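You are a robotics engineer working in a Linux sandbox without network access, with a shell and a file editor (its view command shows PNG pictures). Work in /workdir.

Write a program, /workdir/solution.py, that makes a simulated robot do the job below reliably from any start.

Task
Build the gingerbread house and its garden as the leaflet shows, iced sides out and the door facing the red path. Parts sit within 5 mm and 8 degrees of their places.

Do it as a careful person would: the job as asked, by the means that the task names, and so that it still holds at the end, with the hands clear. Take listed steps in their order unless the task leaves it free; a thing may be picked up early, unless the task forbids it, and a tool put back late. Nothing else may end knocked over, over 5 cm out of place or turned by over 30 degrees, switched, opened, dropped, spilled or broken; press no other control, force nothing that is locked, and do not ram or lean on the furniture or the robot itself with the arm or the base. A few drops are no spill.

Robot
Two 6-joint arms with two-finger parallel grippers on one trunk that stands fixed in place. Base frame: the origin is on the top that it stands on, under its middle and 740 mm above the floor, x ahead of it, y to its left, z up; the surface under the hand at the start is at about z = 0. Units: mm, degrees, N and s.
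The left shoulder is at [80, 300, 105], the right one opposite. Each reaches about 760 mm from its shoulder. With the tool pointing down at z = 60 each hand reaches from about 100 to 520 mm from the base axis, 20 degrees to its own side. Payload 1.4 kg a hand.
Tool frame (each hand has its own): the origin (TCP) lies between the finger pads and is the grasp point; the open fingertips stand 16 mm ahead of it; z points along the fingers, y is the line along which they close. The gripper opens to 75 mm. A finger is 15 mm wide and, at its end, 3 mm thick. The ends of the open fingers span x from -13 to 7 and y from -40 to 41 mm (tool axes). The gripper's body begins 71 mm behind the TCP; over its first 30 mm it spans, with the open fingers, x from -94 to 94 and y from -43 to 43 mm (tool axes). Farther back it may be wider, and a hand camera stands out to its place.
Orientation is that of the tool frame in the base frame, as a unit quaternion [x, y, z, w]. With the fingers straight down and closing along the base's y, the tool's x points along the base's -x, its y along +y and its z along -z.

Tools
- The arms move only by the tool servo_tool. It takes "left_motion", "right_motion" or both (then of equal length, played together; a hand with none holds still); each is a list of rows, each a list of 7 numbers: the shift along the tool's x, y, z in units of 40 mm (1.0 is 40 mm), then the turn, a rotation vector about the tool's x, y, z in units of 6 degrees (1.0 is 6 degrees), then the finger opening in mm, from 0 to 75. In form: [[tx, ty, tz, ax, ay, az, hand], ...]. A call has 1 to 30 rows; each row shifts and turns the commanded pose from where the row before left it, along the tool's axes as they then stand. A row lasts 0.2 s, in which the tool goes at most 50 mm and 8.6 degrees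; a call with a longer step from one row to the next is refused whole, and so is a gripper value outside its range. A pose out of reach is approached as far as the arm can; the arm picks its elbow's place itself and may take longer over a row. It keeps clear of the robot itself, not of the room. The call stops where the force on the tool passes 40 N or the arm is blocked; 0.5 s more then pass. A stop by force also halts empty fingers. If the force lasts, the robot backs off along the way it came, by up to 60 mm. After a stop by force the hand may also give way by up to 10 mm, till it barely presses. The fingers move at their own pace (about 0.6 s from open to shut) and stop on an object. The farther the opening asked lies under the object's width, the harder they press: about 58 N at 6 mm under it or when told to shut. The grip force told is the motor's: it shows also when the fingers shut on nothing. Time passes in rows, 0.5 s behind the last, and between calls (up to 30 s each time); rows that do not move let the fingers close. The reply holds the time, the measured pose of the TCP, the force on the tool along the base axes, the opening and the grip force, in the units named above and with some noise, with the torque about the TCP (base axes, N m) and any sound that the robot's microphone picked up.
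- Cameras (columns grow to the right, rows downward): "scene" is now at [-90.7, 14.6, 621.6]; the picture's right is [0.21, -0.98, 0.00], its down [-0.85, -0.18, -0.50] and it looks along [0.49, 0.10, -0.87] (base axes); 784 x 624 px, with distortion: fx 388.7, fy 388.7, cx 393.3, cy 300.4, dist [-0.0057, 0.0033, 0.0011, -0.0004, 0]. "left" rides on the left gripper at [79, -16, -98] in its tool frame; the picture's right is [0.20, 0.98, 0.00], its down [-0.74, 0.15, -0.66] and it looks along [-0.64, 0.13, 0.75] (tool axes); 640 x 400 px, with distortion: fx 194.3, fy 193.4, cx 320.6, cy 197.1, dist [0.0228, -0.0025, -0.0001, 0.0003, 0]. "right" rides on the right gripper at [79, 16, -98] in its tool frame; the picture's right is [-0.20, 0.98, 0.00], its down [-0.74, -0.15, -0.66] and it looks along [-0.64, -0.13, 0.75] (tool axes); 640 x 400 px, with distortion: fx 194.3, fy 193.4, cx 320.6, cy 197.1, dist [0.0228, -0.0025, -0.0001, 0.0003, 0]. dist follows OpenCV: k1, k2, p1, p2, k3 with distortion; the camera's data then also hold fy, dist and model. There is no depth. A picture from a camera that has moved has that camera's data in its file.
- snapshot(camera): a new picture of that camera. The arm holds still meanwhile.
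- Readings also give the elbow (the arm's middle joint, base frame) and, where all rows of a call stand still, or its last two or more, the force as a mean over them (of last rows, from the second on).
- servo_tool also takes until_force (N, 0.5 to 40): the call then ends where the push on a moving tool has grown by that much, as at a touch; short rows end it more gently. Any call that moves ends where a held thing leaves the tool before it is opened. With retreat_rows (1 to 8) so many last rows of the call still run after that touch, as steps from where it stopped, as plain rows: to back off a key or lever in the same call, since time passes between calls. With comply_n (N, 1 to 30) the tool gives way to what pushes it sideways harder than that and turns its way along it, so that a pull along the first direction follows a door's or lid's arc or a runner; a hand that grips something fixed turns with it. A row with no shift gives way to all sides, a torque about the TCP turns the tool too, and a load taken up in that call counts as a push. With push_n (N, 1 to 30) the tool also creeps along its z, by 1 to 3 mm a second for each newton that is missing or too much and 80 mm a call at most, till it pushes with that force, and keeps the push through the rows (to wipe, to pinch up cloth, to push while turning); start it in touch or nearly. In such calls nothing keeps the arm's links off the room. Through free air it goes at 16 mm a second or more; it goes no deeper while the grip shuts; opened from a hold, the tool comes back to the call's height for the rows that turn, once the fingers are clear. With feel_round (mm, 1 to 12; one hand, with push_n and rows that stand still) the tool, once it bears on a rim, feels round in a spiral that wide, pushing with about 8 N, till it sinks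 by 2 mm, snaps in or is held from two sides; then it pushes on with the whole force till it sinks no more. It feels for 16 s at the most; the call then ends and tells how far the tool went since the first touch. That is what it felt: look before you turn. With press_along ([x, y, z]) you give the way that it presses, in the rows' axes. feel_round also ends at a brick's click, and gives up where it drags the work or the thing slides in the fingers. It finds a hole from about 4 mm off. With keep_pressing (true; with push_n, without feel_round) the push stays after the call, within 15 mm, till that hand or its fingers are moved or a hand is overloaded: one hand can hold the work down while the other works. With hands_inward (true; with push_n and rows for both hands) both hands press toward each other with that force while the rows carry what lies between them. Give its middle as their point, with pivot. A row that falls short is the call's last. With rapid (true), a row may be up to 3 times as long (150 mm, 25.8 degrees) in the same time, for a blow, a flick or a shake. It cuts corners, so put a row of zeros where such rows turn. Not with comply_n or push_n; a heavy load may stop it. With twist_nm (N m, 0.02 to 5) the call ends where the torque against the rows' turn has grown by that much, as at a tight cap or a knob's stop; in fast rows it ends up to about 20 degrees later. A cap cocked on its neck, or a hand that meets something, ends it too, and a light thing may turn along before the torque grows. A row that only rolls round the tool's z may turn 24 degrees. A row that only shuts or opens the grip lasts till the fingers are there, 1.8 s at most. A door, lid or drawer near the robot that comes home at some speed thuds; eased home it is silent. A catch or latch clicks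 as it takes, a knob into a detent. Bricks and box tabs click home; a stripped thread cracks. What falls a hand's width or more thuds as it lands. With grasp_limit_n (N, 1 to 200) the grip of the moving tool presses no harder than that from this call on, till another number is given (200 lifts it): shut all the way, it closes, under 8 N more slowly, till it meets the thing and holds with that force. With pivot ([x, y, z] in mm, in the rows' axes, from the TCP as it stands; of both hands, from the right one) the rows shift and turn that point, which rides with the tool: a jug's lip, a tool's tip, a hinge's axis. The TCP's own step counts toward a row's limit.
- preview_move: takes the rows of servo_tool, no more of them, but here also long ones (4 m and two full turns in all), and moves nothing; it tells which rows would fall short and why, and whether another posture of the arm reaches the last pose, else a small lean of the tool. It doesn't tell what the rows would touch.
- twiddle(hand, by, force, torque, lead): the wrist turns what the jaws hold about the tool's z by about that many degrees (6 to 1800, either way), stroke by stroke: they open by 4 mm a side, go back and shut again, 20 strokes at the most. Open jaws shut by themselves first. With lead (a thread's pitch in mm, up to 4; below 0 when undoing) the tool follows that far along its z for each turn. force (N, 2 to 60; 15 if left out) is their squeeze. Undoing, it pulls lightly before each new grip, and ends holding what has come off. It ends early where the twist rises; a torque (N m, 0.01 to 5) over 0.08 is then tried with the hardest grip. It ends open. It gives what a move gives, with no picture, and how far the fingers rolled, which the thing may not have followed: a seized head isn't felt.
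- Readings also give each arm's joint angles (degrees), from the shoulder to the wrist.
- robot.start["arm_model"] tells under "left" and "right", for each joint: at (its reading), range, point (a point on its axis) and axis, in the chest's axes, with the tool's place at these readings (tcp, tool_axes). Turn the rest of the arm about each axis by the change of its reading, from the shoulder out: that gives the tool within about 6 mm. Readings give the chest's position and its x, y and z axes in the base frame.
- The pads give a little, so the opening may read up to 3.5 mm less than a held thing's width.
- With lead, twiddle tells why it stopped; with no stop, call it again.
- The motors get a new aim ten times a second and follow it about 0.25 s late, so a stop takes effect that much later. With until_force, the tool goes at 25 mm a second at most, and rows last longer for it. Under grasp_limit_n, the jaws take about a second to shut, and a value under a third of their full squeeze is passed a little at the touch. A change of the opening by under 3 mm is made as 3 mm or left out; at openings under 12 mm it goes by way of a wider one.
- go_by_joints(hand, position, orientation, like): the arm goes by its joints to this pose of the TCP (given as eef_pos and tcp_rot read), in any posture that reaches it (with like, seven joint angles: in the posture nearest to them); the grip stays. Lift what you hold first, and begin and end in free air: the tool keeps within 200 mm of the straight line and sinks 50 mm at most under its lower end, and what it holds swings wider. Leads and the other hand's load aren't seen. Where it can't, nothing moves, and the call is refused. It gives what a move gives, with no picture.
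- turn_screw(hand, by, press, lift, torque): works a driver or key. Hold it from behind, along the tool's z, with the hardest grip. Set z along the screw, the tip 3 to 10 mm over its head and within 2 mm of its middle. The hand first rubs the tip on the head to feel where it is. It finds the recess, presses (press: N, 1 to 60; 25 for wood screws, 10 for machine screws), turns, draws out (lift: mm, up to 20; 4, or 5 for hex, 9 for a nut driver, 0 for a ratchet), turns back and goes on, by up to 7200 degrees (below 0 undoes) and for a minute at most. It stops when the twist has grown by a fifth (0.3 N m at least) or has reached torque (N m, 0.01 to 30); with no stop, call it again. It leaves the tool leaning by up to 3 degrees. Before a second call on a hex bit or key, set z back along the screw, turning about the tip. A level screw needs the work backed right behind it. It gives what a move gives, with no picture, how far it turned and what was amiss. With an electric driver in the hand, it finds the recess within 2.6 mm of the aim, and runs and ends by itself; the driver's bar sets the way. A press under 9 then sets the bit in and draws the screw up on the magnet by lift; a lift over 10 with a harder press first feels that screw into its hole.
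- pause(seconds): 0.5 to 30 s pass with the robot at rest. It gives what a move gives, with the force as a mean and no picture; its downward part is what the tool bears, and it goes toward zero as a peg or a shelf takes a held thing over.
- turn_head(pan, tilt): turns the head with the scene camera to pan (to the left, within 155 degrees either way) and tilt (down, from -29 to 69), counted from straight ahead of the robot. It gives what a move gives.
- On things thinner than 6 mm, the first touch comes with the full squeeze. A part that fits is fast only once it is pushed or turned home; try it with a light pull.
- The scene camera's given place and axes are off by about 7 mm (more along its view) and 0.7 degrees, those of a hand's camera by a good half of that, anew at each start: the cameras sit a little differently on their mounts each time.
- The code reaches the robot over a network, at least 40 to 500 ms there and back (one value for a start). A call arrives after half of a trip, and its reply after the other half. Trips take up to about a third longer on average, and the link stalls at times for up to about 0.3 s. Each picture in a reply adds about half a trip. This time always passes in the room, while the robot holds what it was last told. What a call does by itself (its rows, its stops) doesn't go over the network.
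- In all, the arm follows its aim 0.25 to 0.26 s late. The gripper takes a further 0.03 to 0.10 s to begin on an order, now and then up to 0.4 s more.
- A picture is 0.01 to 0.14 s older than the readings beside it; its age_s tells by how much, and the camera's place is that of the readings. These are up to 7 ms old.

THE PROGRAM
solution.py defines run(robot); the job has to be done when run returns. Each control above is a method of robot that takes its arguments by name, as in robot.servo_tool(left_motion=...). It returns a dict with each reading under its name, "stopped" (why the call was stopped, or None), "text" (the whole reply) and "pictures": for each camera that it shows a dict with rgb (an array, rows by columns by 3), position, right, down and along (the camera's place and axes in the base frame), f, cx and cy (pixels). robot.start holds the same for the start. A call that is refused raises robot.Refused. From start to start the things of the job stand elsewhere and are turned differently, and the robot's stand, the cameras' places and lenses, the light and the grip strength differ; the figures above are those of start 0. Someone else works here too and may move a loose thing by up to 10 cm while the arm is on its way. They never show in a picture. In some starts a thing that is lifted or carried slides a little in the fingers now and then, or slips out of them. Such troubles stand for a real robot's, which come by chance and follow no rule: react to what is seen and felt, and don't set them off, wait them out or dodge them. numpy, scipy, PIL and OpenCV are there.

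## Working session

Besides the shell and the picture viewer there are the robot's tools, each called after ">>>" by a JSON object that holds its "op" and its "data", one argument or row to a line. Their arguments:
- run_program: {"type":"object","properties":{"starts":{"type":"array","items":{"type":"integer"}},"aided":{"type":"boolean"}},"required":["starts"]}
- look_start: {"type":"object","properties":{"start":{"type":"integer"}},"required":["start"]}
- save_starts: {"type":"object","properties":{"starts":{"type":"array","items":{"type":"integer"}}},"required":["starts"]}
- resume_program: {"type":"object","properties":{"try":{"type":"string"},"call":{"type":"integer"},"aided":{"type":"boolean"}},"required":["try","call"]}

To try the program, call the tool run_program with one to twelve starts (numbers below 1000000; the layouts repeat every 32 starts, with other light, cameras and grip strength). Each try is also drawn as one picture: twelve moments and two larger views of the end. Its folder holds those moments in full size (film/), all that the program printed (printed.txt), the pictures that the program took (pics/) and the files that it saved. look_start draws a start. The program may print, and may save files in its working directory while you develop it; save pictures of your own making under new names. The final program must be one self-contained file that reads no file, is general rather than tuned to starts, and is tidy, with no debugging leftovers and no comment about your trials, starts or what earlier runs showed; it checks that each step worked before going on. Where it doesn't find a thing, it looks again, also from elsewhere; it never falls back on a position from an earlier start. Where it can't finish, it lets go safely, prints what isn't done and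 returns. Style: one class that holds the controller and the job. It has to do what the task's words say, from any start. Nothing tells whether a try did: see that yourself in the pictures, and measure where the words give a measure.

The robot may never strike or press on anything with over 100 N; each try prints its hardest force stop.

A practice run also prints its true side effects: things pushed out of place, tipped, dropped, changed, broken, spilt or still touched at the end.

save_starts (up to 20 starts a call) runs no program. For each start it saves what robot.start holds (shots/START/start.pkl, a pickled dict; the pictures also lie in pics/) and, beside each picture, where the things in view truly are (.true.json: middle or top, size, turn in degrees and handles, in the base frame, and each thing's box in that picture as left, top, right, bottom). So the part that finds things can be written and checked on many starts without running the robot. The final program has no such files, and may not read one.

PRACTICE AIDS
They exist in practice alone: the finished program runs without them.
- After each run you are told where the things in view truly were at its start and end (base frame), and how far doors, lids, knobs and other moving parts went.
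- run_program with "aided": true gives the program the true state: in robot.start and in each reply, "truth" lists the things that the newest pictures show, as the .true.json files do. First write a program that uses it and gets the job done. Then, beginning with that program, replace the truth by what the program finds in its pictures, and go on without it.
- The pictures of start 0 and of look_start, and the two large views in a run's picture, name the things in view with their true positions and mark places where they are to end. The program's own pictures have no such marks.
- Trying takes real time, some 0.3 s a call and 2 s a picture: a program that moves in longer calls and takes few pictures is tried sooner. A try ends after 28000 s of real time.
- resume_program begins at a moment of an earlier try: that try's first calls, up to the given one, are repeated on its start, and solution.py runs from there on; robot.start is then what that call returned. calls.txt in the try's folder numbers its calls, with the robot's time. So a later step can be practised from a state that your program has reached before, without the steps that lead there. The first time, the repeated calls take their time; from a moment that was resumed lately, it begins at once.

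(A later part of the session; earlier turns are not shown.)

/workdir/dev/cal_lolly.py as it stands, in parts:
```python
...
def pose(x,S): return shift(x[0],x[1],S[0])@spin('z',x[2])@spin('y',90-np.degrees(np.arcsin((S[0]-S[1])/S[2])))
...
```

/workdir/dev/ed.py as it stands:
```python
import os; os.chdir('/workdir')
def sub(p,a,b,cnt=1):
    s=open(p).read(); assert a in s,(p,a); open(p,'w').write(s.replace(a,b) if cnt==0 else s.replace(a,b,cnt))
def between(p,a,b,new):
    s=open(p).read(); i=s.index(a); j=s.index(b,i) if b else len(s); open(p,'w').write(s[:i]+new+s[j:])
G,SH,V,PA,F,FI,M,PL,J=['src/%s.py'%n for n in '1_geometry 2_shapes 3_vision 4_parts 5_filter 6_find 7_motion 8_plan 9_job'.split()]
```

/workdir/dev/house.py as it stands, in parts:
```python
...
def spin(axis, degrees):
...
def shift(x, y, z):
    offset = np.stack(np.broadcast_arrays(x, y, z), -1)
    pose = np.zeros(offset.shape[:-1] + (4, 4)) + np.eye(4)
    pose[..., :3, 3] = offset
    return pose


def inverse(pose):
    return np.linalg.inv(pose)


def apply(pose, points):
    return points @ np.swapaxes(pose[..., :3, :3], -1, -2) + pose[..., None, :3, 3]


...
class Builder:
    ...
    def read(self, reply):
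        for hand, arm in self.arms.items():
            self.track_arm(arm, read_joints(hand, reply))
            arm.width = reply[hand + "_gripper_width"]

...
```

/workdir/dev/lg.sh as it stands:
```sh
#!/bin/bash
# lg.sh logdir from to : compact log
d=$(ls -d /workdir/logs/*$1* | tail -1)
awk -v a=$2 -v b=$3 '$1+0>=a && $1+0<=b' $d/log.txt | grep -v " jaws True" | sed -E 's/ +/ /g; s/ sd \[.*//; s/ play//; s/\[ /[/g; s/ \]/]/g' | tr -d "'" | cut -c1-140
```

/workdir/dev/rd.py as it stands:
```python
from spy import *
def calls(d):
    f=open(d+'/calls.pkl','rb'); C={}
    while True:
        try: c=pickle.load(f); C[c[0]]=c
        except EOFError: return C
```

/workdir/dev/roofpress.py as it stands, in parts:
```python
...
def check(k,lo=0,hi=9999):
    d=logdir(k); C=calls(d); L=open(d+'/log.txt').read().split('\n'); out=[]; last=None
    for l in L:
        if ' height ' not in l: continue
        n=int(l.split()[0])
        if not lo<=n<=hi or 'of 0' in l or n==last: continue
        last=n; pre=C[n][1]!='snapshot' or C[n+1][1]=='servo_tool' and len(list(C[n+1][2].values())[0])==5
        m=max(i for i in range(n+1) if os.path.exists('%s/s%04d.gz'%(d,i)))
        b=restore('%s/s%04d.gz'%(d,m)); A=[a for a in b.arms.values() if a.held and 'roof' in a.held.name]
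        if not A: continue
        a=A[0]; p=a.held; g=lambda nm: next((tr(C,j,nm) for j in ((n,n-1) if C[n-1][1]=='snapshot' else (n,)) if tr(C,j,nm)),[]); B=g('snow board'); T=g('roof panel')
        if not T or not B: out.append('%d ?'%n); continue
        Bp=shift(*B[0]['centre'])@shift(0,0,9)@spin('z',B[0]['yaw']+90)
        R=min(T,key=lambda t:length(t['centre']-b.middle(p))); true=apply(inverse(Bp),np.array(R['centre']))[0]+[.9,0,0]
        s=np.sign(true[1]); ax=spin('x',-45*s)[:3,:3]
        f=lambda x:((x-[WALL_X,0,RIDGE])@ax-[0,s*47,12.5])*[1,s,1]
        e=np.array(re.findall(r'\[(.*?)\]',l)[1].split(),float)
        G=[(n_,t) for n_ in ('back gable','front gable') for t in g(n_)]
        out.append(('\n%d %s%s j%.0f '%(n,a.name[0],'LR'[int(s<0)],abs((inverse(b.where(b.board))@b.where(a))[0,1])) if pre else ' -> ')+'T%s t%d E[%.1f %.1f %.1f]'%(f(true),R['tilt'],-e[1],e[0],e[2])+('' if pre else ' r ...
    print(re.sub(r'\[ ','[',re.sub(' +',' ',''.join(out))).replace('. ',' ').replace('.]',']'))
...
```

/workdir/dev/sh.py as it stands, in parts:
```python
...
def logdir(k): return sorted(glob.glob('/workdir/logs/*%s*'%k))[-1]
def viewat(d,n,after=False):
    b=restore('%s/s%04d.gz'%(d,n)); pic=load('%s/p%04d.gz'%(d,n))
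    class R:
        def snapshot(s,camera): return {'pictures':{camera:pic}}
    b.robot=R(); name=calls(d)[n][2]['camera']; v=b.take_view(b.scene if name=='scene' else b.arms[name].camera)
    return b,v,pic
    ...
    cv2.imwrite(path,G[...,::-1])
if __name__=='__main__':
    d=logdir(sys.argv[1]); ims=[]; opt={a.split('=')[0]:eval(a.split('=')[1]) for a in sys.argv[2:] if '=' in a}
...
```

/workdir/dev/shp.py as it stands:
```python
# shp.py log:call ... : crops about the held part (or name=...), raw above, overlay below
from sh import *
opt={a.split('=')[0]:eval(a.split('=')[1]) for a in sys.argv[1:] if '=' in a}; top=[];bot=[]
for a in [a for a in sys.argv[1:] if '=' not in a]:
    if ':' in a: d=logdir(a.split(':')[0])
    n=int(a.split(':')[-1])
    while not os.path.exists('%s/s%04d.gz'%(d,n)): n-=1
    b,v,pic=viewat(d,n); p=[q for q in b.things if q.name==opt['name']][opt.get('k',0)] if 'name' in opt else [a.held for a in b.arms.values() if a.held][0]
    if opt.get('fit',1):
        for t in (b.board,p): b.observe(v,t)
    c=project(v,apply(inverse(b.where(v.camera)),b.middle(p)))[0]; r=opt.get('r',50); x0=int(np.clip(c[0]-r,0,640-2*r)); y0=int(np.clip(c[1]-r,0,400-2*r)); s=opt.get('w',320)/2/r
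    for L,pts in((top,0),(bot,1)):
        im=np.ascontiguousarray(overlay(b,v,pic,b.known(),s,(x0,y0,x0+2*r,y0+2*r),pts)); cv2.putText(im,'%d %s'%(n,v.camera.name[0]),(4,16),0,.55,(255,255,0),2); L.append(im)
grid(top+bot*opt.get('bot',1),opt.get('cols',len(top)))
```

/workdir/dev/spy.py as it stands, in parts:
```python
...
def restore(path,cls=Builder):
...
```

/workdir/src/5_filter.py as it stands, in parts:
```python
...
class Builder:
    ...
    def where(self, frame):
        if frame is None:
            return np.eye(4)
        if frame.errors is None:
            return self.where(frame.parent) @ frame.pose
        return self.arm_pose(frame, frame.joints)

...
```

```bash
cd /workdir/dev; python - <<'E'
from sh import *
C=calls(logdir('10795')); last=None
for n in range(236,292):
    T=[t for t in C[n][3].get('truth') or [] if t['name']=='red lollipop']
    s=T and {k:v for k,v in T[0].items() if k not in('name','box','boxes')}
    if s!=last and s: print(n,C[n][1],s); last=s
print(C[250][3]['text'][:1500])
E
./lg.sh 10795 244 283 | cut -c1-130
```

```text
236 snapshot {'centre': [144.0, -141.0, 8.0], 'size': [25.0, 25.0, 68.0], 'yaw': -109.0, 'tilt': 81, 'foot_top_z': [-13.0, 29.0]}
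251 servo_tool {'centre': [145.0, -140.0, 25.0], 'size': [25.0, 25.0, 68.0], 'yaw': -109.0, 'tilt': 81, 'foot_top_z': [3.0, 46.0]}
254 servo_tool {'centre': [338.0, 266.0, 73.0], 'size': [25.0, 25.0, 68.0], 'yaw': 2.0, 'tilt': 1, 'foot_top_z': [39.0, 108.0]}
255 servo_tool {'centre': [334.0, 272.0, 71.0], 'size': [25.0, 25.0, 68.0], 'yaw': 4.0, 'tilt': 1, 'foot_top_z': [36.0, 105.0]}
257 servo_tool {'centre': [333.0, 273.0, 56.0], 'size': [25.0, 25.0, 68.0], 'yaw': 5.0, 'tilt': 1, 'foot_top_z': [21.0, 90.0]}
259 servo_tool {'centre': [333.0, 272.0, 57.0], 'size': [25.0, 25.0, 68.0], 'yaw': 5.0, 'tilt': 1, 'foot_top_z': [22.0, 91.0]}
261 servo_tool {'centre': [334.0, 272.0, 58.0], 'size': [25.0, 25.0, 68.0], 'yaw': 5.0, 'tilt': 1, 'foot_top_z': [23.0, 92.0]}
263 servo_tool {'centre': [333.0, 273.0, 57.0], 'size': [25.0, 25.0, 68.0], 'yaw': 5.0, 'tilt': 1, 'foot_top_z': [22.0, 91.0]}
264 servo_tool {'centre': [334.0, 273.0, 45.0], 'size': [25.0, 25.0, 68.0], 'yaw': 5.0, 'tilt': 1, 'foot_top_z': [11.0, 80.0]}
265 servo_tool {'centre': [335.0, 273.0, 41.0], 'size': [25.0, 25.0, 68.0], 'yaw': 5.0, 'tilt': 1, 'foot_top_z': [7.0, 76.0]}
267 servo_tool {'centre': [338.0, 275.0, 40.0], 'size': [25.0, 25.0, 68.0], 'yaw': 5.0, 'tilt': 8, 'foot_top_z': [4.0, 76.0]}
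268 servo_tool {'centre': [341.0, 276.0, 40.0], 'size': [25.0, 25.0, 68.0], 'yaw': 3.0, 'tilt': 14, 'foot_top_z': [3.0, 77.0]}
269 servo_tool {'centre': [340.0, 273.0, 40.0], 'size': [25.0, 25.0, 68.0], 'yaw': 4.0, 'tilt': 11, 'foot_top_z': [4.0, 76.0]}
t: 601.5
left_eef_pos: [139.0, -148.3, 21.8]
left_tcp_rot: [0.131, 0.931, -0.07, 0.333]
left_force: [-0.1, -0.2, 0.4]
left_mean force: [-0.21, 0.03, 0.41]
left_wrist_torque: [0.04, -0.01, -0.04]
left_gripper_width: 3.6
left_grip_force: 15.4
left_joint angles: [88.4, 32.1, 0.0, 90.3, 40.7, 126.6, 66.8]
left_elbow: [63.9, 140.0, 328.9]
right_eef_pos: [217.4, -484.0, 224.1]
right_tcp_rot: [0.41, 0.874, -0.106, 0.24]
right_force: [-0.1, 1.3, -1.6]
right_mean force: [-0.19, 1.2, -2.0]
right_wrist_torque: [-0.01, -0.05, -0.04]
right_gripper_width: 40.1
right_grip_force: 0.1
right_joint angles: [-49.9, -20.5, 0.0, 100.6, 69.5, 89.6, 0.6]
right_elbow: [13.1, -244.0, 351.9]
left joints allow a turn about the tool's z of: [60.0, -50.0]
chest position: [0.0, 0.0, 105.1]
chest axes: [[1.0, 0.0, 0.0], [0.0, 1.0, 0.0], [0.0, 0.0, 1.0]]
head pan, tilt: [19.8, 54.2]
 245 settle travel left 38 at [144.4 -146.5 51.] lag [0.1 0.5 -1.3] F [0.6 2.6 -0.9] w 40.7 
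 246 see left red lollipop True [n57 q0.80 e21 b0,-0, n57 q0.80 e23 b0,-0] d [0.4 -2.4 -0.8 0.4 0.1 1.]
 247 settle glide left 13 at [143.6 -147.8 19.5] lag [-0.4 0. 1.9] F [0.6 -0.8 0.9] w 40.7 
 248 see left red lollipop True [n28 q0.62 e6 b0,0, n32 q0.66 e8 b0,0] d [1.1 0.1 -0.3 0.1 -0.1 0.3]
 249 settle glide left 9 at [142.9 -147.8 18.8] lag [-1. -0.3 1.1] F [-0.1 0. -0.4] w 40.7 
 250 grip pick left 1 at [143.4 -147.7 18.7] lag [-0.5 -0.2 1.] F [-0.1 -0.2 0.4] w 3.6 
 251 settle glide left 14 at [144.2 -146.8 35.6] lag [-0. 0.4 -2.3] F [-0.8 -0.3 0.1] w 3.6 
 252 see left red lollipop True [n28 q0.71 e8 b-0,-1,-0, n28 q0.74 e9 b-0,-1,-0] d [0.4 0.3 0.3 -0.6 0.1 -0.5]
 255 settle travel left 39 at [330.9 275.4 71.] lag [-0.2 -0.9 -2.1] F [-1.4 -0.2 -0.5] w 3.6 
 256 see left board True [n375 q0.80 e148 b0,0, n375 q0.80 e150 b0,0] d [-2. 0. -1. 0.2 0.4 -0.3]
 256 see left red lollipop True [n28 q0.86 e12 b0,-1,1, n26 q0.82 e11 b0,-0,1] d [-0.1 0.1 -0.1 0. -0.1 0.]
 257 settle glide left 11 at [330.4 275.7 56.1] lag [-0.2 -0.3 -1.8] F [-0.6 -0.3 1.1] w 3.6 
 258 see left board True [n371 q0.80 e149 b0,0, n372 q0.80 e148 b0,0] d [-0.5 -0.8 0.2 0. 0. -0.1]
 258 see left red lollipop True [n28 q0.85 e12 b0,-0,1, n28 q0.87 e13 b0,-0,1] d [-0.1 0. 0. 0. -0.1 -0.1]
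 259 settle glide left 9 at [330.6 276. 57.5] lag [-0.2 0.1 -0.7] F [2.2 0.3 -0.7] w 3.6 
 260 see left board True [n371 q0.79 e144 b0,0, n371 q0.79 e144 b0,-0] d [-0.1 0. -0.1 0.1 0. -0.]
 260 see left red lollipop True [n28 q0.86 e12 b0,-1,1, n26 q0.85 e11 b0,-1,2] d [-0. -0.1 -0.1 0.1 -0.1 -0.4]
 261 settle glide left 9 at [331.1 275.9 58.1] lag [0.3 -0.2 -0.2] F [0. 1.2 -1.7] w 3.6 
 262 see left board True [n371 q0.81 e151 b0,-0, n371 q0.81 e152 b0,0] d [0. -0. -0. 0. 0. -0.]
 262 see left red lollipop True [n28 q0.83 e12 b0,-1,1, n30 q0.86 e14 b0,-0,0] d [-0. -0. -0.1 0. -0.1 -0.1]
 263 settle glide left 9 at [329.9 276.1 57.2] lag [-0.9 0.1 -1.2] F [0.6 -0.2 -0.9] w 3.6 
 264 settle glide left 15 at [330.9 276.3 45.4] lag [0.3 0.5 -0.] F [0.5 0. -0.9] w 3.6 
 264 height [2.9] of 11 [0.2 0.3 2.9 0.1 0.1 0.1]
 265 settle glide left 10 at [331.7 276.5 41.7] lag [0.9 0.5 0.3] F [1.2 0. 0.3] w 3.6 
 266 see left board True [n365 q0.81 e148 b0,-0, n366 q0.81 e149 b0,-0] d [-0.7 -0.4 -0.5 0.1 0.1 -0.1]
 266 see left red lollipop True [n28 q0.78 e10 b0,-0,1, n28 q0.84 e12 b0,-1,1] d [0. -0.1 -0.1 0.1 -0. -0.3]
 266 height [-0.3] of 11 [0.3 -0.2 -0.3 0. 0. 0.1]
 266 height [-0.3] of 11 [0.3 -0.2 -0.3 0. 0. 0.1]
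 266 release red lollipop red lollipop err [0.3 -0.2 -0.3 0. 0. 0.1]
 267 grip release left 1 at [332. 276.4 42.] lag [0.8 0.1 0.2] F [0.8 1.9 0.5] w 12.6 
 268 grip release left 1 at [332. 276.8 42.] lag [0.8 0.4 0.2] F [0.6 -0.7 -0.3] w 39.5 
 269 settle glide left 17 at [329.5 275.7 102.2] lag [-1.2 -0.3 -0.1] F [-0.4 -0.6 0.1] w 39.5 
 270 see left board True [n358 q0.82 e150 b0,0, n358 q0.82 e151 b0,0] d [-0.1 0.1 -0. 0. 0. -0.]
 270 see left red lollipop True [n26 q0.66 e2 b-1,-2, n25 q0.65 e4 b-1,-1] d [11.1 0.9 -0. -0.9 13.1 0.2]
 273 travel reaches left 35 at [349.7 198. 94.5] lag [2.4 0.6 3.8] F [-0.7 -0.8 2.5] w 39.5 
 274 see left board True [n311 q0.80 e123 b0,-0, n311 q0.80 e123 b0,-0] d [-0.8 -0.3 -0.5 -0.2 0.2 0.1]
 274 see left red lollipop True [n83 q0.60 e14 b-0,-2, n81 q0.62 e17 b0,-1] d [0.3 -0.3 -2.2 -0.2 0.4 -0.8]
 276 travel reaches left 15 at [350.4 307.6 143.1] lag [-0.2 0.4 -4.] F [0.9 -0.3 -0.5] w 39.5 
 277 see left board True [n351 q0.77 e129 b0,-0, n351 q0.78 e134 b0,0] d [0.9 0.8 -0.3 0.2 -0. 0.2]
 277 see left red lollipop False [n90 q0.39 e-2 b-1,-1, n86 q0.41 e0 b-1,-1] d [0. 0. 0. 0. -0. 0.]
 279 travel reaches left 10 at [305. 235.9 93.2] lag [2. 0.8 1.9] F [3.3 2.3 2.2] w 39.5 
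 280 see left board True [n369 q0.75 e126 b0,-0, n369 q0.75 e131 b0,0] d [-0.7 -1.7 0.5 -0.2 0.1 -0.1]
 280 see left red lollipop False [n95 q0.36 e-5 b-1,-1, n91 q0.34 e-6 b-0,-1] d [-0. 0. -0. -0. 0. 0.]
280 t670 TROUBLE the red lollipop does not sit in its place
281 t670 MOVE red lollipop [340.9 267.5 39.5]
 283 travel reaches left 4 at [343.4 222.7 87.8] lag [1.9 1.2 4.5] F [-0.1 2.8 1.9] w 39.5 
```

```bash
cd /workdir/dev; python shp.py 10795:249 253 255 258 265 274 277 279 r=80 w=400 name="'red lollipop'" bot=0 cols=4 fit=0
```

```text
(no output)
```

View /tmp/v.png

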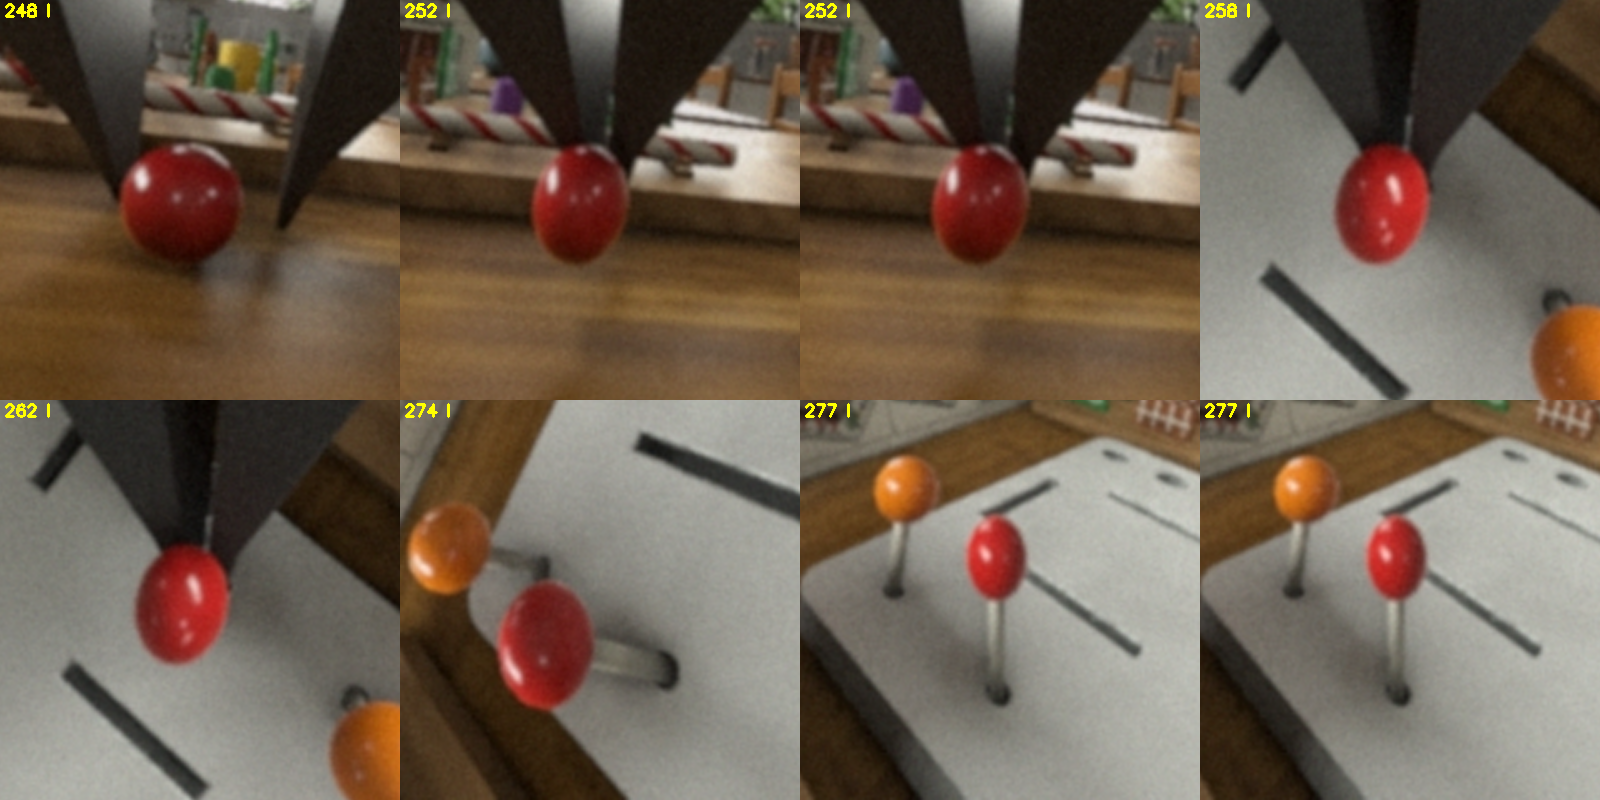

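```bash
cd /workdir/dev; python - <<'E'
from sh import *
import collections
R=collections.defaultdict(list); low=[]
for k in '9456 9508 9486 9527 9523 9448 9472 9500 9492 9468'.split():
    d=logdir(k); C=calls(d); names={}
    for l in open(d+'/log.txt'):
        w=l.split()
        if len(w)>3 and w[2]=='MOVE': names[int(w[0])]=l.split('MOVE ')[1].split(' [')[0].split()[-1]
    for n,c in C.items():
        if c[1]=='servo_tool':
            h=[x for x in c[2] if 'motion' in x][0].split('_')[0]
            if c[2][h+'_motion'][0][6]==0:
                nm=names[max(i for i in names if i<=n)]
                R[nm,'grasp_limit_n' in c[2]].append((c[3][h+'_gripper_width'],c[3][h+'_grip_force']))
for k in sorted(R):
    a=np.array(R[k]); print(k,len(a),'w',np.percentile(a[:,0],[0,5,50,95,100]),'f',np.percentile(a[:,1],[0,5,50,95,100]))
E
```

```text
('fence', False) 90 w [4.8 4.8 5.5 5.9 5.9] f [15.1 15.4 17.2 18.3 18.6]
('fence', True) 10 w [4.8 4.9 5.5 5.9 5.9] f [15.7 15.7 17.3 18.5 18.5]
('gable', False) 231 w [5.  5.  5.6 6.  6.1] f [14.3 15.1 16.4 19.4 24.2]
('gable', True) 23 w [5.  5.  5.6 6.  6.1] f [14.7 14.9 16.3 19.2 23.8]
('gumdrop', False) 239 w [15.6 15.6 16.  16.2 16.2] f [ 9.5 10.2 11.6 13.5 15.4]
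('gumdrop', True) 27 w [15.6 15.6 16.  16.2 16.2] f [10.1 10.2 12.1 13.9 15.3]
('lollipop', False) 2047 w [20.6 20.6 21.2 22.3 22.9] f [ 8.3  8.9 11.5 14.1 16.5]
('lollipop', True) 97 w [20.6 20.8 21.4 22.7 31.3] f [ 8.5  8.9 11.  14.1 15.2]
('man', False) 53 w [5.2 5.2 5.5 6.2 6.2] f [15.3 15.7 16.9 19.7 20.2]
('man', True) 5 w [5.2 5.2 5.5 6.1 6.2] f [15.8 15.9 16.9 19.  19.5]
('roof', False) 1029 w [19.4 19.7 19.9 20.2 21.1] f [ 8.7  9.9 11.7 14.3 16.1]
('roof', True) 31 w [19.7 19.7 20.1 20.4 20.5] f [ 8.5  8.9 11.1 14.3 15.4]
('stick', False) 29 w [10.8 10.8 11.  11.1 11.1] f [ 9.8 10.2 20.8 22.  22.6]
('stick', True) 5 w [11.  11.  11.1 11.2 11.2] f [10.4 12.2 21.  22.  22. ]
('tree', False) 157 w [4.5 4.6 5.7 6.2 6.5] f [10.9 12.4 16.4 20.8 28.8]
('tree', True) 21 w [4.5 4.6 5.7 6.2 6.5] f [10.8 13.  16.3 19.  28.3]
('wall', False) 267 w [4.6 4.7 5.2 6.4 6.5] f [ 8.5 10.4 16.2 19.  22.2]
('wall', True) 30 w [4.6 4.7 5.2 6.3 6.5] f [ 9.2 10.8 16.4 21.1 43.1]
```

```bash
cd /workdir/dev; cat > lolchk2.py <<'E'
from sh import *
import re
def tr(C,n,name): return [t for t in C[n][3].get('truth') or [] if t['name']==name]
def check(k):
    d=logdir(k); C=calls(d); L=open(d+'/log.txt').read().split('\n'); out=[]
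    for l in L:
        if ' height ' not in l or 'of 11' not in l: continue
        n=int(l.split()[0])
        if C[n][1]=='snapshot': continue
        m=max(i for i in range(n) if os.path.exists('%s/s%04d.gz'%(d,i)))
        b=restore('%s/s%04d.gz'%(d,m)); A=[a for a in b.arms.values() if a.held and 'lolli' in a.held.name]
        if not A: continue
        a=A[0]; p=a.held; b.read(C[n-1][3]); T=tr(C,n-1,p.name); B=tr(C,n-1,'snow board')
        if not T or not B: out.append('%d ? %s'%(n,l.split()[2])); continue
        Bp=shift(*B[0]['centre'])@shift(0,0,9)@spin('z',B[0]['yaw']+90); hole=np.r_[LOLLIPOP_HOLES[p.name.split()[0]],0]
        true=apply(inverse(Bp),np.array(T[0]['centre']))[0]-hole+[.9,0,0]; E=inverse(b.where(b.board))@b.where(p)
        est=apply(E,np.array([0,0,-21.5]))[0]-hole; tip=apply(E,np.array([0,0,-55.5]))[0]-hole; v=-p.pose[:3,2]
        out.append('%d %s%s true %s t%d est %s tip %s a%d s%.1f tool %s -> %s'%(n,a.name[0],p.name[0],true,T[0]['tilt'],est,tip,np.degrees(np.arctan2(v[0],v[2])),np.degrees(v[1]),b.where(a)[:3,2].round(1),l.split('height')[1].split('of')[0]))
    print('\n'.join(re.sub(' +',' ',o) for o in out))
if __name__=='__main__':
    for k in sys.argv[1:]: print(k); check(k)
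E
python lolchk2.py 10801 10782 10795 10807 10819 10825
```

```text
10801
234 ? [7.8]
254 lo true [ 1.1 0. 40. ] t1 est [-1.2 0.3 38. ] tip [-1.4 0.3 4. ] a-38 s-0.3 tool [ 0.3 0.5 -0.8] -> [8.6] 
271 lo true [ 2.3 -0.7 40. ] t2 est [ 0.4 0.2 39. ] tip [0.4 0.1 5. ] a-38 s-0.3 tool [ 0.3 0.5 -0.8] -> [9.7] 
285 lo true [ 2.3 -0.7 40. ] t3 est [ 0.6 0.5 38.7] tip [0.6 0.6 4.7] a-37 s-0.2 tool [ 0.3 0.5 -0.8] -> [9.7] 
301 lo true [-0.9 -0.4 41. ] t4 est [-2.1 0. 38.6] tip [-2.2 0.1 4.6] a-36 s-0.3 tool [ 0.3 0.5 -0.8] -> [8.7] 
330 lo true [ 1.1 0. 43. ] t1 est [-1.1 -0.4 40.9] tip [-1.5 -2. 7. ] a-36 s-0.5 tool [ 0.3 0.5 -0.8] -> [6.9] 
350 lo true [ 0.6 2. 46. ] t2 est [-0.5 -0.3 39.6] tip [-0.6 -0.4 5.6] a-37 s-0.8 tool [ 0.3 0.5 -0.8] -> [4.8] 
367 lo true [ 1.8 1.2 46. ] t3 est [-0.3 -0.8 39.3] tip [-0.3 -0.8 5.3] a-37 s-0.8 tool [ 0.3 0.5 -0.8] -> [4.] 
384 lo true [ 3. 0.5 44. ] t2 est [ 2. -0.5 37.8] tip [ 1.8 -0.6 3.8] a-34 s-1.0 tool [ 0.3 0.5 -0.8] -> [5.] 
406 ? [7.]
10782
185 lo true [ 1.4 2. 45. ] t2 est [-0.7 0.6 39.5] tip [-0.6 0.6 5.5] a-39 s-0.9 tool [ 0.3 0.5 -0.8] -> [5.6] 
202 lo true [ 2.4 0. 44. ] t2 est [ 1.3 -0.2 39.6] tip [ 1.5 -0.3 5.6] a-38 s-0.6 tool [ 0.3 0.5 -0.8] -> [6.2] 
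219 lo true [ 2.4 1. 44. ] t1 est [ 0.8 0.4 38.3] tip [0.9 0.4 4.3] a-38 s-0.5 tool [ 0.3 0.5 -0.8] -> [6.] 
236 lo true [ 3.4 0. 42. ] t1 est [ 2.1 0.1 38.4] tip [2. 0.1 4.4] a-37 s-0.4 tool [ 0.3 0.5 -0.8] -> [6.9] 
255 lo true [-1.6 0. 42. ] t3 est [-2.2 0.6 39. ] tip [-2.2 0.4 5. ] a-35 s-0.4 tool [ 0.3 0.5 -0.8] -> [5.6] 
284 ? [4.5]
371 lr true [ 0.2 1.9 41. ] t2 est [-0.6 -0.6 39.3] tip [-0.5 -0.6 5.3] a-40 s-0.2 tool [ 0.2 0.6 -0.8] -> [9.1] 
387 lr true [ 0.2 1.9 41. ] t2 est [-0.5 -0.3 39.6] tip [-0.5 -0.4 5.6] a-40 s-0.1 tool [ 0.2 0.6 -0.8] -> [9.4] 
401 lr true [-0.8 0.9 40. ] t3 est [-0.9 0.4 38.5] tip [-1.1 0.5 4.5] a-36 s-0.1 tool [ 0.2 0.6 -0.8] -> [4.] 
10795Traceback (most recent call last):
  File "/workdir/dev/lolchk2.py", line 21, in <module>
    for k in sys.argv[1:]: print(k); check(k)
                                     ~~~~~^^^
  File "/workdir/dev/lolchk2.py", line 13, in check
    a=A[0]; p=a.held; b.read(C[n-1][3]); T=tr(C,n-1,p.name); B=tr(C,n-1,'snow board')
                      ~~~~~~^^^^^^^^^^^
  File "/workdir/dev/house.py", line 1433, in read
    self.track_arm(arm, read_joints(hand, reply))
                        ~~~~~~~~~~~^^^^^^^^^^^^^
  File "/workdir/dev/house.py", line 170, in read_joints
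    side, given = SIDES[hand], reply[hand + "_joint angles"]
                               ~~~~~^^^^^^^^^^^^^^^^^^^^^^^^
KeyError: 'left_joint angles'
```

```bash
cd /workdir/dev; python - <<'E'
from ed import *
sub('dev/lolchk2.py',"a=A[0]; p=a.held; b.read(C[n-1][3]); T=tr(C,n-1,p.name); B=tr(C,n-1,'snow board')","a=A[0]; p=a.held; q=max(i for i in range(1,n) if C[i][1]=='servo_tool'); b.read(C[q][3]); T=tr(C,q,p.name); B=tr(C,q,'snow board')")
E
python lolchk2.py 10795 10807 10819 10825; ./lg.sh 10819 118 140
```

```text
10795
185 ? [7.]
264 lr true [-1.4 -0.9 39. ] t1 est [-0.8 -0.1 37.9] tip [-1. -0.1 3.9] a-39 s-0.9 tool [ 0.3 -0.6 -0.8] -> [2.9] 
10807
126 ? [4.6]
156 ro true [ 1.7 -0.2 42. ] t2 est [ 1. 0.3 40.2] tip [1. 0.3 6.2] a-36 s-0.4 tool [ 0.5 -0.3 -0.8] -> [3.2] 
183 ? [8.5]
212 ro true [ 8.2 15. 51. ] t54 est [ 0.3 -1. 40.1] tip [ 0.4 -0.9 6.1] a11 s1.2 tool [ 0.1 0.2 -1. ] -> [1.4] 
338 ? [12.8]
353 ? [12.5]
367 ? [12.1]
381 ? [10.9]
397 ? [5.7]
10819
151 lo true [ 1.4 0. 38. ] t1 est [ 0.4 -1.1 38.2] tip [ 0.4 -1.2 4.2] a-39 s-0.4 tool [ 0.6 0.3 -0.8] -> [10.5] 
166 lo true [ 1.4 0. 42. ] t1 est [-0.1 -0.7 41.9] tip [ 0.1 -0.8 7.9] a-39 s-0.2 tool [ 0.6 0.3 -0.8] -> [10.7] 
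180 lo true [ 2.4 1. 41. ] t1 est [ 0.9 -0.7 40.5] tip [ 1. -0.9 6.5] a-40 s-0.0 tool [ 0.6 0.3 -0.8] -> [10.8] 
194 lo true [ 3.4 2. 39. ] t1 est [ 1.7 0.1 38.8] tip [1.7 0.1 4.8] a-40 s0.2 tool [ 0.6 0.3 -0.8] -> [10.3] 
209 lo true [-0.6 2. 38. ] t1 est [-2.7 0.4 37.2] tip [-2.8 0.5 3.2] a-40 s0.2 tool [ 0.6 0.3 -0.8] -> [5.2] 
293 rr true [ 0.2 0.9 40. ] t1 est [ 0.8 -0.2 38.4] tip [ 0.7 -0.3 4.4] a-40 s0.5 tool [ 0.6 -0.3 -0.8] -> [3.7] 
10825
177 ? [3.8]
342 rr true [-1.7 -1. 39. ] t0 est [-0.6 0.3 37.9] tip [-0.7 0.3 3.9] a-39 s0.7 tool [ 0.4 -0.5 -0.8] -> [1.7] 
118 t231 MOVE orange lollipop [79.3 -137. 12.1]
 120 travel reaches right 22 at [142. -84.4 82.8] lag [2.5 1.1 0.3] F [0.3 0.9 1.5] w 37.2 
 121 found orange lollipop right [79.6 -136.6 7.5]
 123 travel reaches right 11 at [95.9 -136.7 80.4] lag [0. 0.3 1.2] F [2.3 1.7 2.3] w 37.2 
 124 see right orange lollipop True [n110 q0.83 e46 b-0,-0, n109 q0.83 e46 b0,-0] d [-2.3 -1.1 0.8 0.7 -2.6 -2.1]
 126 travel reaches right 23 at [139.6 -135.9 101.9] lag [0.5 -0.5 1.1] F [0.5 1. 1.4] w 37.2 
 127 see right orange lollipop True [n101 q0.78 e38 b-0,-1, n96 q0.85 e42 b0,-1] d [0.8 -0.4 -0.1 0.1 0.2 0.1]
127 t250 plan orange lollipop left cost 18.0 spare 16 6.2s
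 129 travel park right 22 at [215.8 -488.8 226.7] lag [2.2 0. -3.3] F [-1.6 2.7 -4.1] w 37.2 
 132 settle travel left 39 at [78.6 -134.7 53.] lag [-1.5 2.2 0.4] F [-0.1 3.8 -0.6] w 41.0 
 133 see left orange lollipop True [n67 q0.78 e24 b1,-1, n65 q0.80 e25 b1,-1] d [-0.1 1.3 -0.5 -0.2 -0.5 0.2]
 134 settle glide left 14 at [79.3 -137.5 19.8] lag [-1.5 -0.3 2.] F [-0.1 2. -0.2] w 41.0 
 135 see left orange lollipop True [n28 q0.82 e11 b-0,-0, n28 q0.76 e10 b-0,-0] d [0.3 0.8 -0.2 0.1 -0.1 -0.1]
 136 settle glide left 9 at [79. -137.6 19.5] lag [-1.6 -0.4 1.6] F [0.5 1.9 0.] w 41.0 
 137 grip pick left 1 at [78.8 -137.7 19.6] lag [-1.8 -0.5 1.7] F [0.3 1. 0.5] w 4.8 
 138 settle glide left 14 at [79.9 -134.7 34.8] lag [-1.1 2.4 -3.2] F [-0.4 1.8 -0.7] w 4.8 
 139 see left orange lollipop True [n26 q0.85 e11 b-0,-0,1, n29 q0.86 e13 b-0,-0,1] d [0.5 0.4 0.5 -0.7 0.2 -0.2]
```

```bash
cd /workdir/dev; ./lg.sh 10819 168 182; python shp.py 10819:178 179 191 192 r=45 w=400
```

```text
 168 see left board True [n179 q0.76 e65 b0,0, n179 q0.76 e65 b0,0] d [0.5 0.4 0.3 0. -0. 0.1]
 168 see left orange lollipop True [n28 q0.81 e11 b-0,-0,1, n32 q0.82 e13 b-0,-0,1] d [0. 0. -0. -0. 0.1 -0.]
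 169 see right board True [n112 q0.72 e35 b-1,0, n113 q0.72 e36 b-1,-0] d [0.1 -0.2 -0.1 0. -0. -0.1]
 169 see right orange lollipop True [n56 q0.81 e22 b-1,-1,0, n56 q0.83 e23 b-1,-1,0] d [-0.1 0.1 -0.1 -0.1 0.2 0.5]
 170 settle glide left 9 at [419. -30.4 55.7] lag [-0.2 0. -0.8] F [-0.5 1.6 -1.3] w 4.8 
 171 see left board True [n179 q0.75 e62 b0,0, n180 q0.75 e63 b0,0] d [0.7 0.5 0.1 -0. -0. 0.1]
 171 see left orange lollipop True [n28 q0.79 e11 b-0,-0,1, n28 q0.80 e11 b0,0,1] d [-0. -0. -0. 0. -0. -0.]
 172 see right board True [n115 q0.72 e37 b-1,-0, n115 q0.73 e37 b-1,-0] d [-0. -0. -0. 0. -0. -0.1]
 172 see right orange lollipop True [n60 q0.83 e25 b-1,-1,0, n60 q0.84 e26 b-1,-1,0] d [-0.2 0.1 -0. -0. -0.1 0.4]
 173 settle glide left 9 at [419.3 -29.1 55.3] lag [0. 1.2 -1.2] F [-0.8 2.6 -0.2] w 4.8 
 174 see left board True [n180 q0.74 e61 b0,-0, n180 q0.74 e62 b0,-0] d [0.2 -0. -0.1 -0. -0. 0.1]
 174 see left orange lollipop True [n28 q0.81 e11 b-0,-0,1, n28 q0.82 e12 b-0,-0,1] d [0. 0. -0. -0. 0. 0.]
 175 see right board True [n115 q0.73 e37 b-1,-0, n115 q0.73 e38 b-1,-0] d [0. 0. -0. 0. -0. -0.]
 175 see right orange lollipop True [n60 q0.84 e26 b-1,-1,0, n60 q0.84 e26 b-1,-1,0] d [-0.1 0.1 0.1 -0.1 -0. 0.5]
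 176 settle glide left 9 at [420.2 -30.9 56.] lag [1. -0.6 -0.3] F [0. 0. -1.] w 4.8 
 177 see left board True [n181 q0.75 e63 b0,0, n181 q0.75 e64 b0,-0] d [0. 0.2 -0. 0. 0. 0.]
 177 see left orange lollipop True [n28 q0.77 e10 b-0,-0,1, n30 q0.79 e11 b0,-0,1] d [0. 0. -0. -0. 0. 0.1]
 178 see right board True [n114 q0.73 e38 b-1,-0, n114 q0.73 e38 b-1,0] d [-0. -0. -0. 0. -0. 0.]
 178 see right orange lollipop True [n61 q0.83 e25 b-1,-1,0, n64 q0.81 e25 b-1,-1,0] d [0. 0. -0. -0.1 -0. 0.3]
 179 settle glide left 9 at [419.9 -31.1 57.8] lag [0.9 -0.8 1.5] F [-1. 0. -0.2] w 4.8 
 180 settle glide left 16 at [421.5 -30.5 51.] lag [2.3 -0.2 7.7] F [0.1 0.1 0.9] w 4.8 
 180 height [10.8] of 11 [2.1 0.1 10.8 -0.4 -1. 0.2]
 181 settle glide left 12 at [419.8 -28.8 54.1] lag [0.7 1.4 -2.4] F [-0.5 -0.7 -1.] w 4.8 
 182 see left board True [n180 q0.73 e60 b0,0, n179 q0.73 e60 b0,0] d [0.6 0.4 0.3 -0. -0.1 0.1]
 182 see left orange lollipop True [n28 q0.79 e11 b-0,-0,1, n28 q0.77 e10 b0,0,1] d [-0.1 -0. -0.1 -0. 0. 0.]
```

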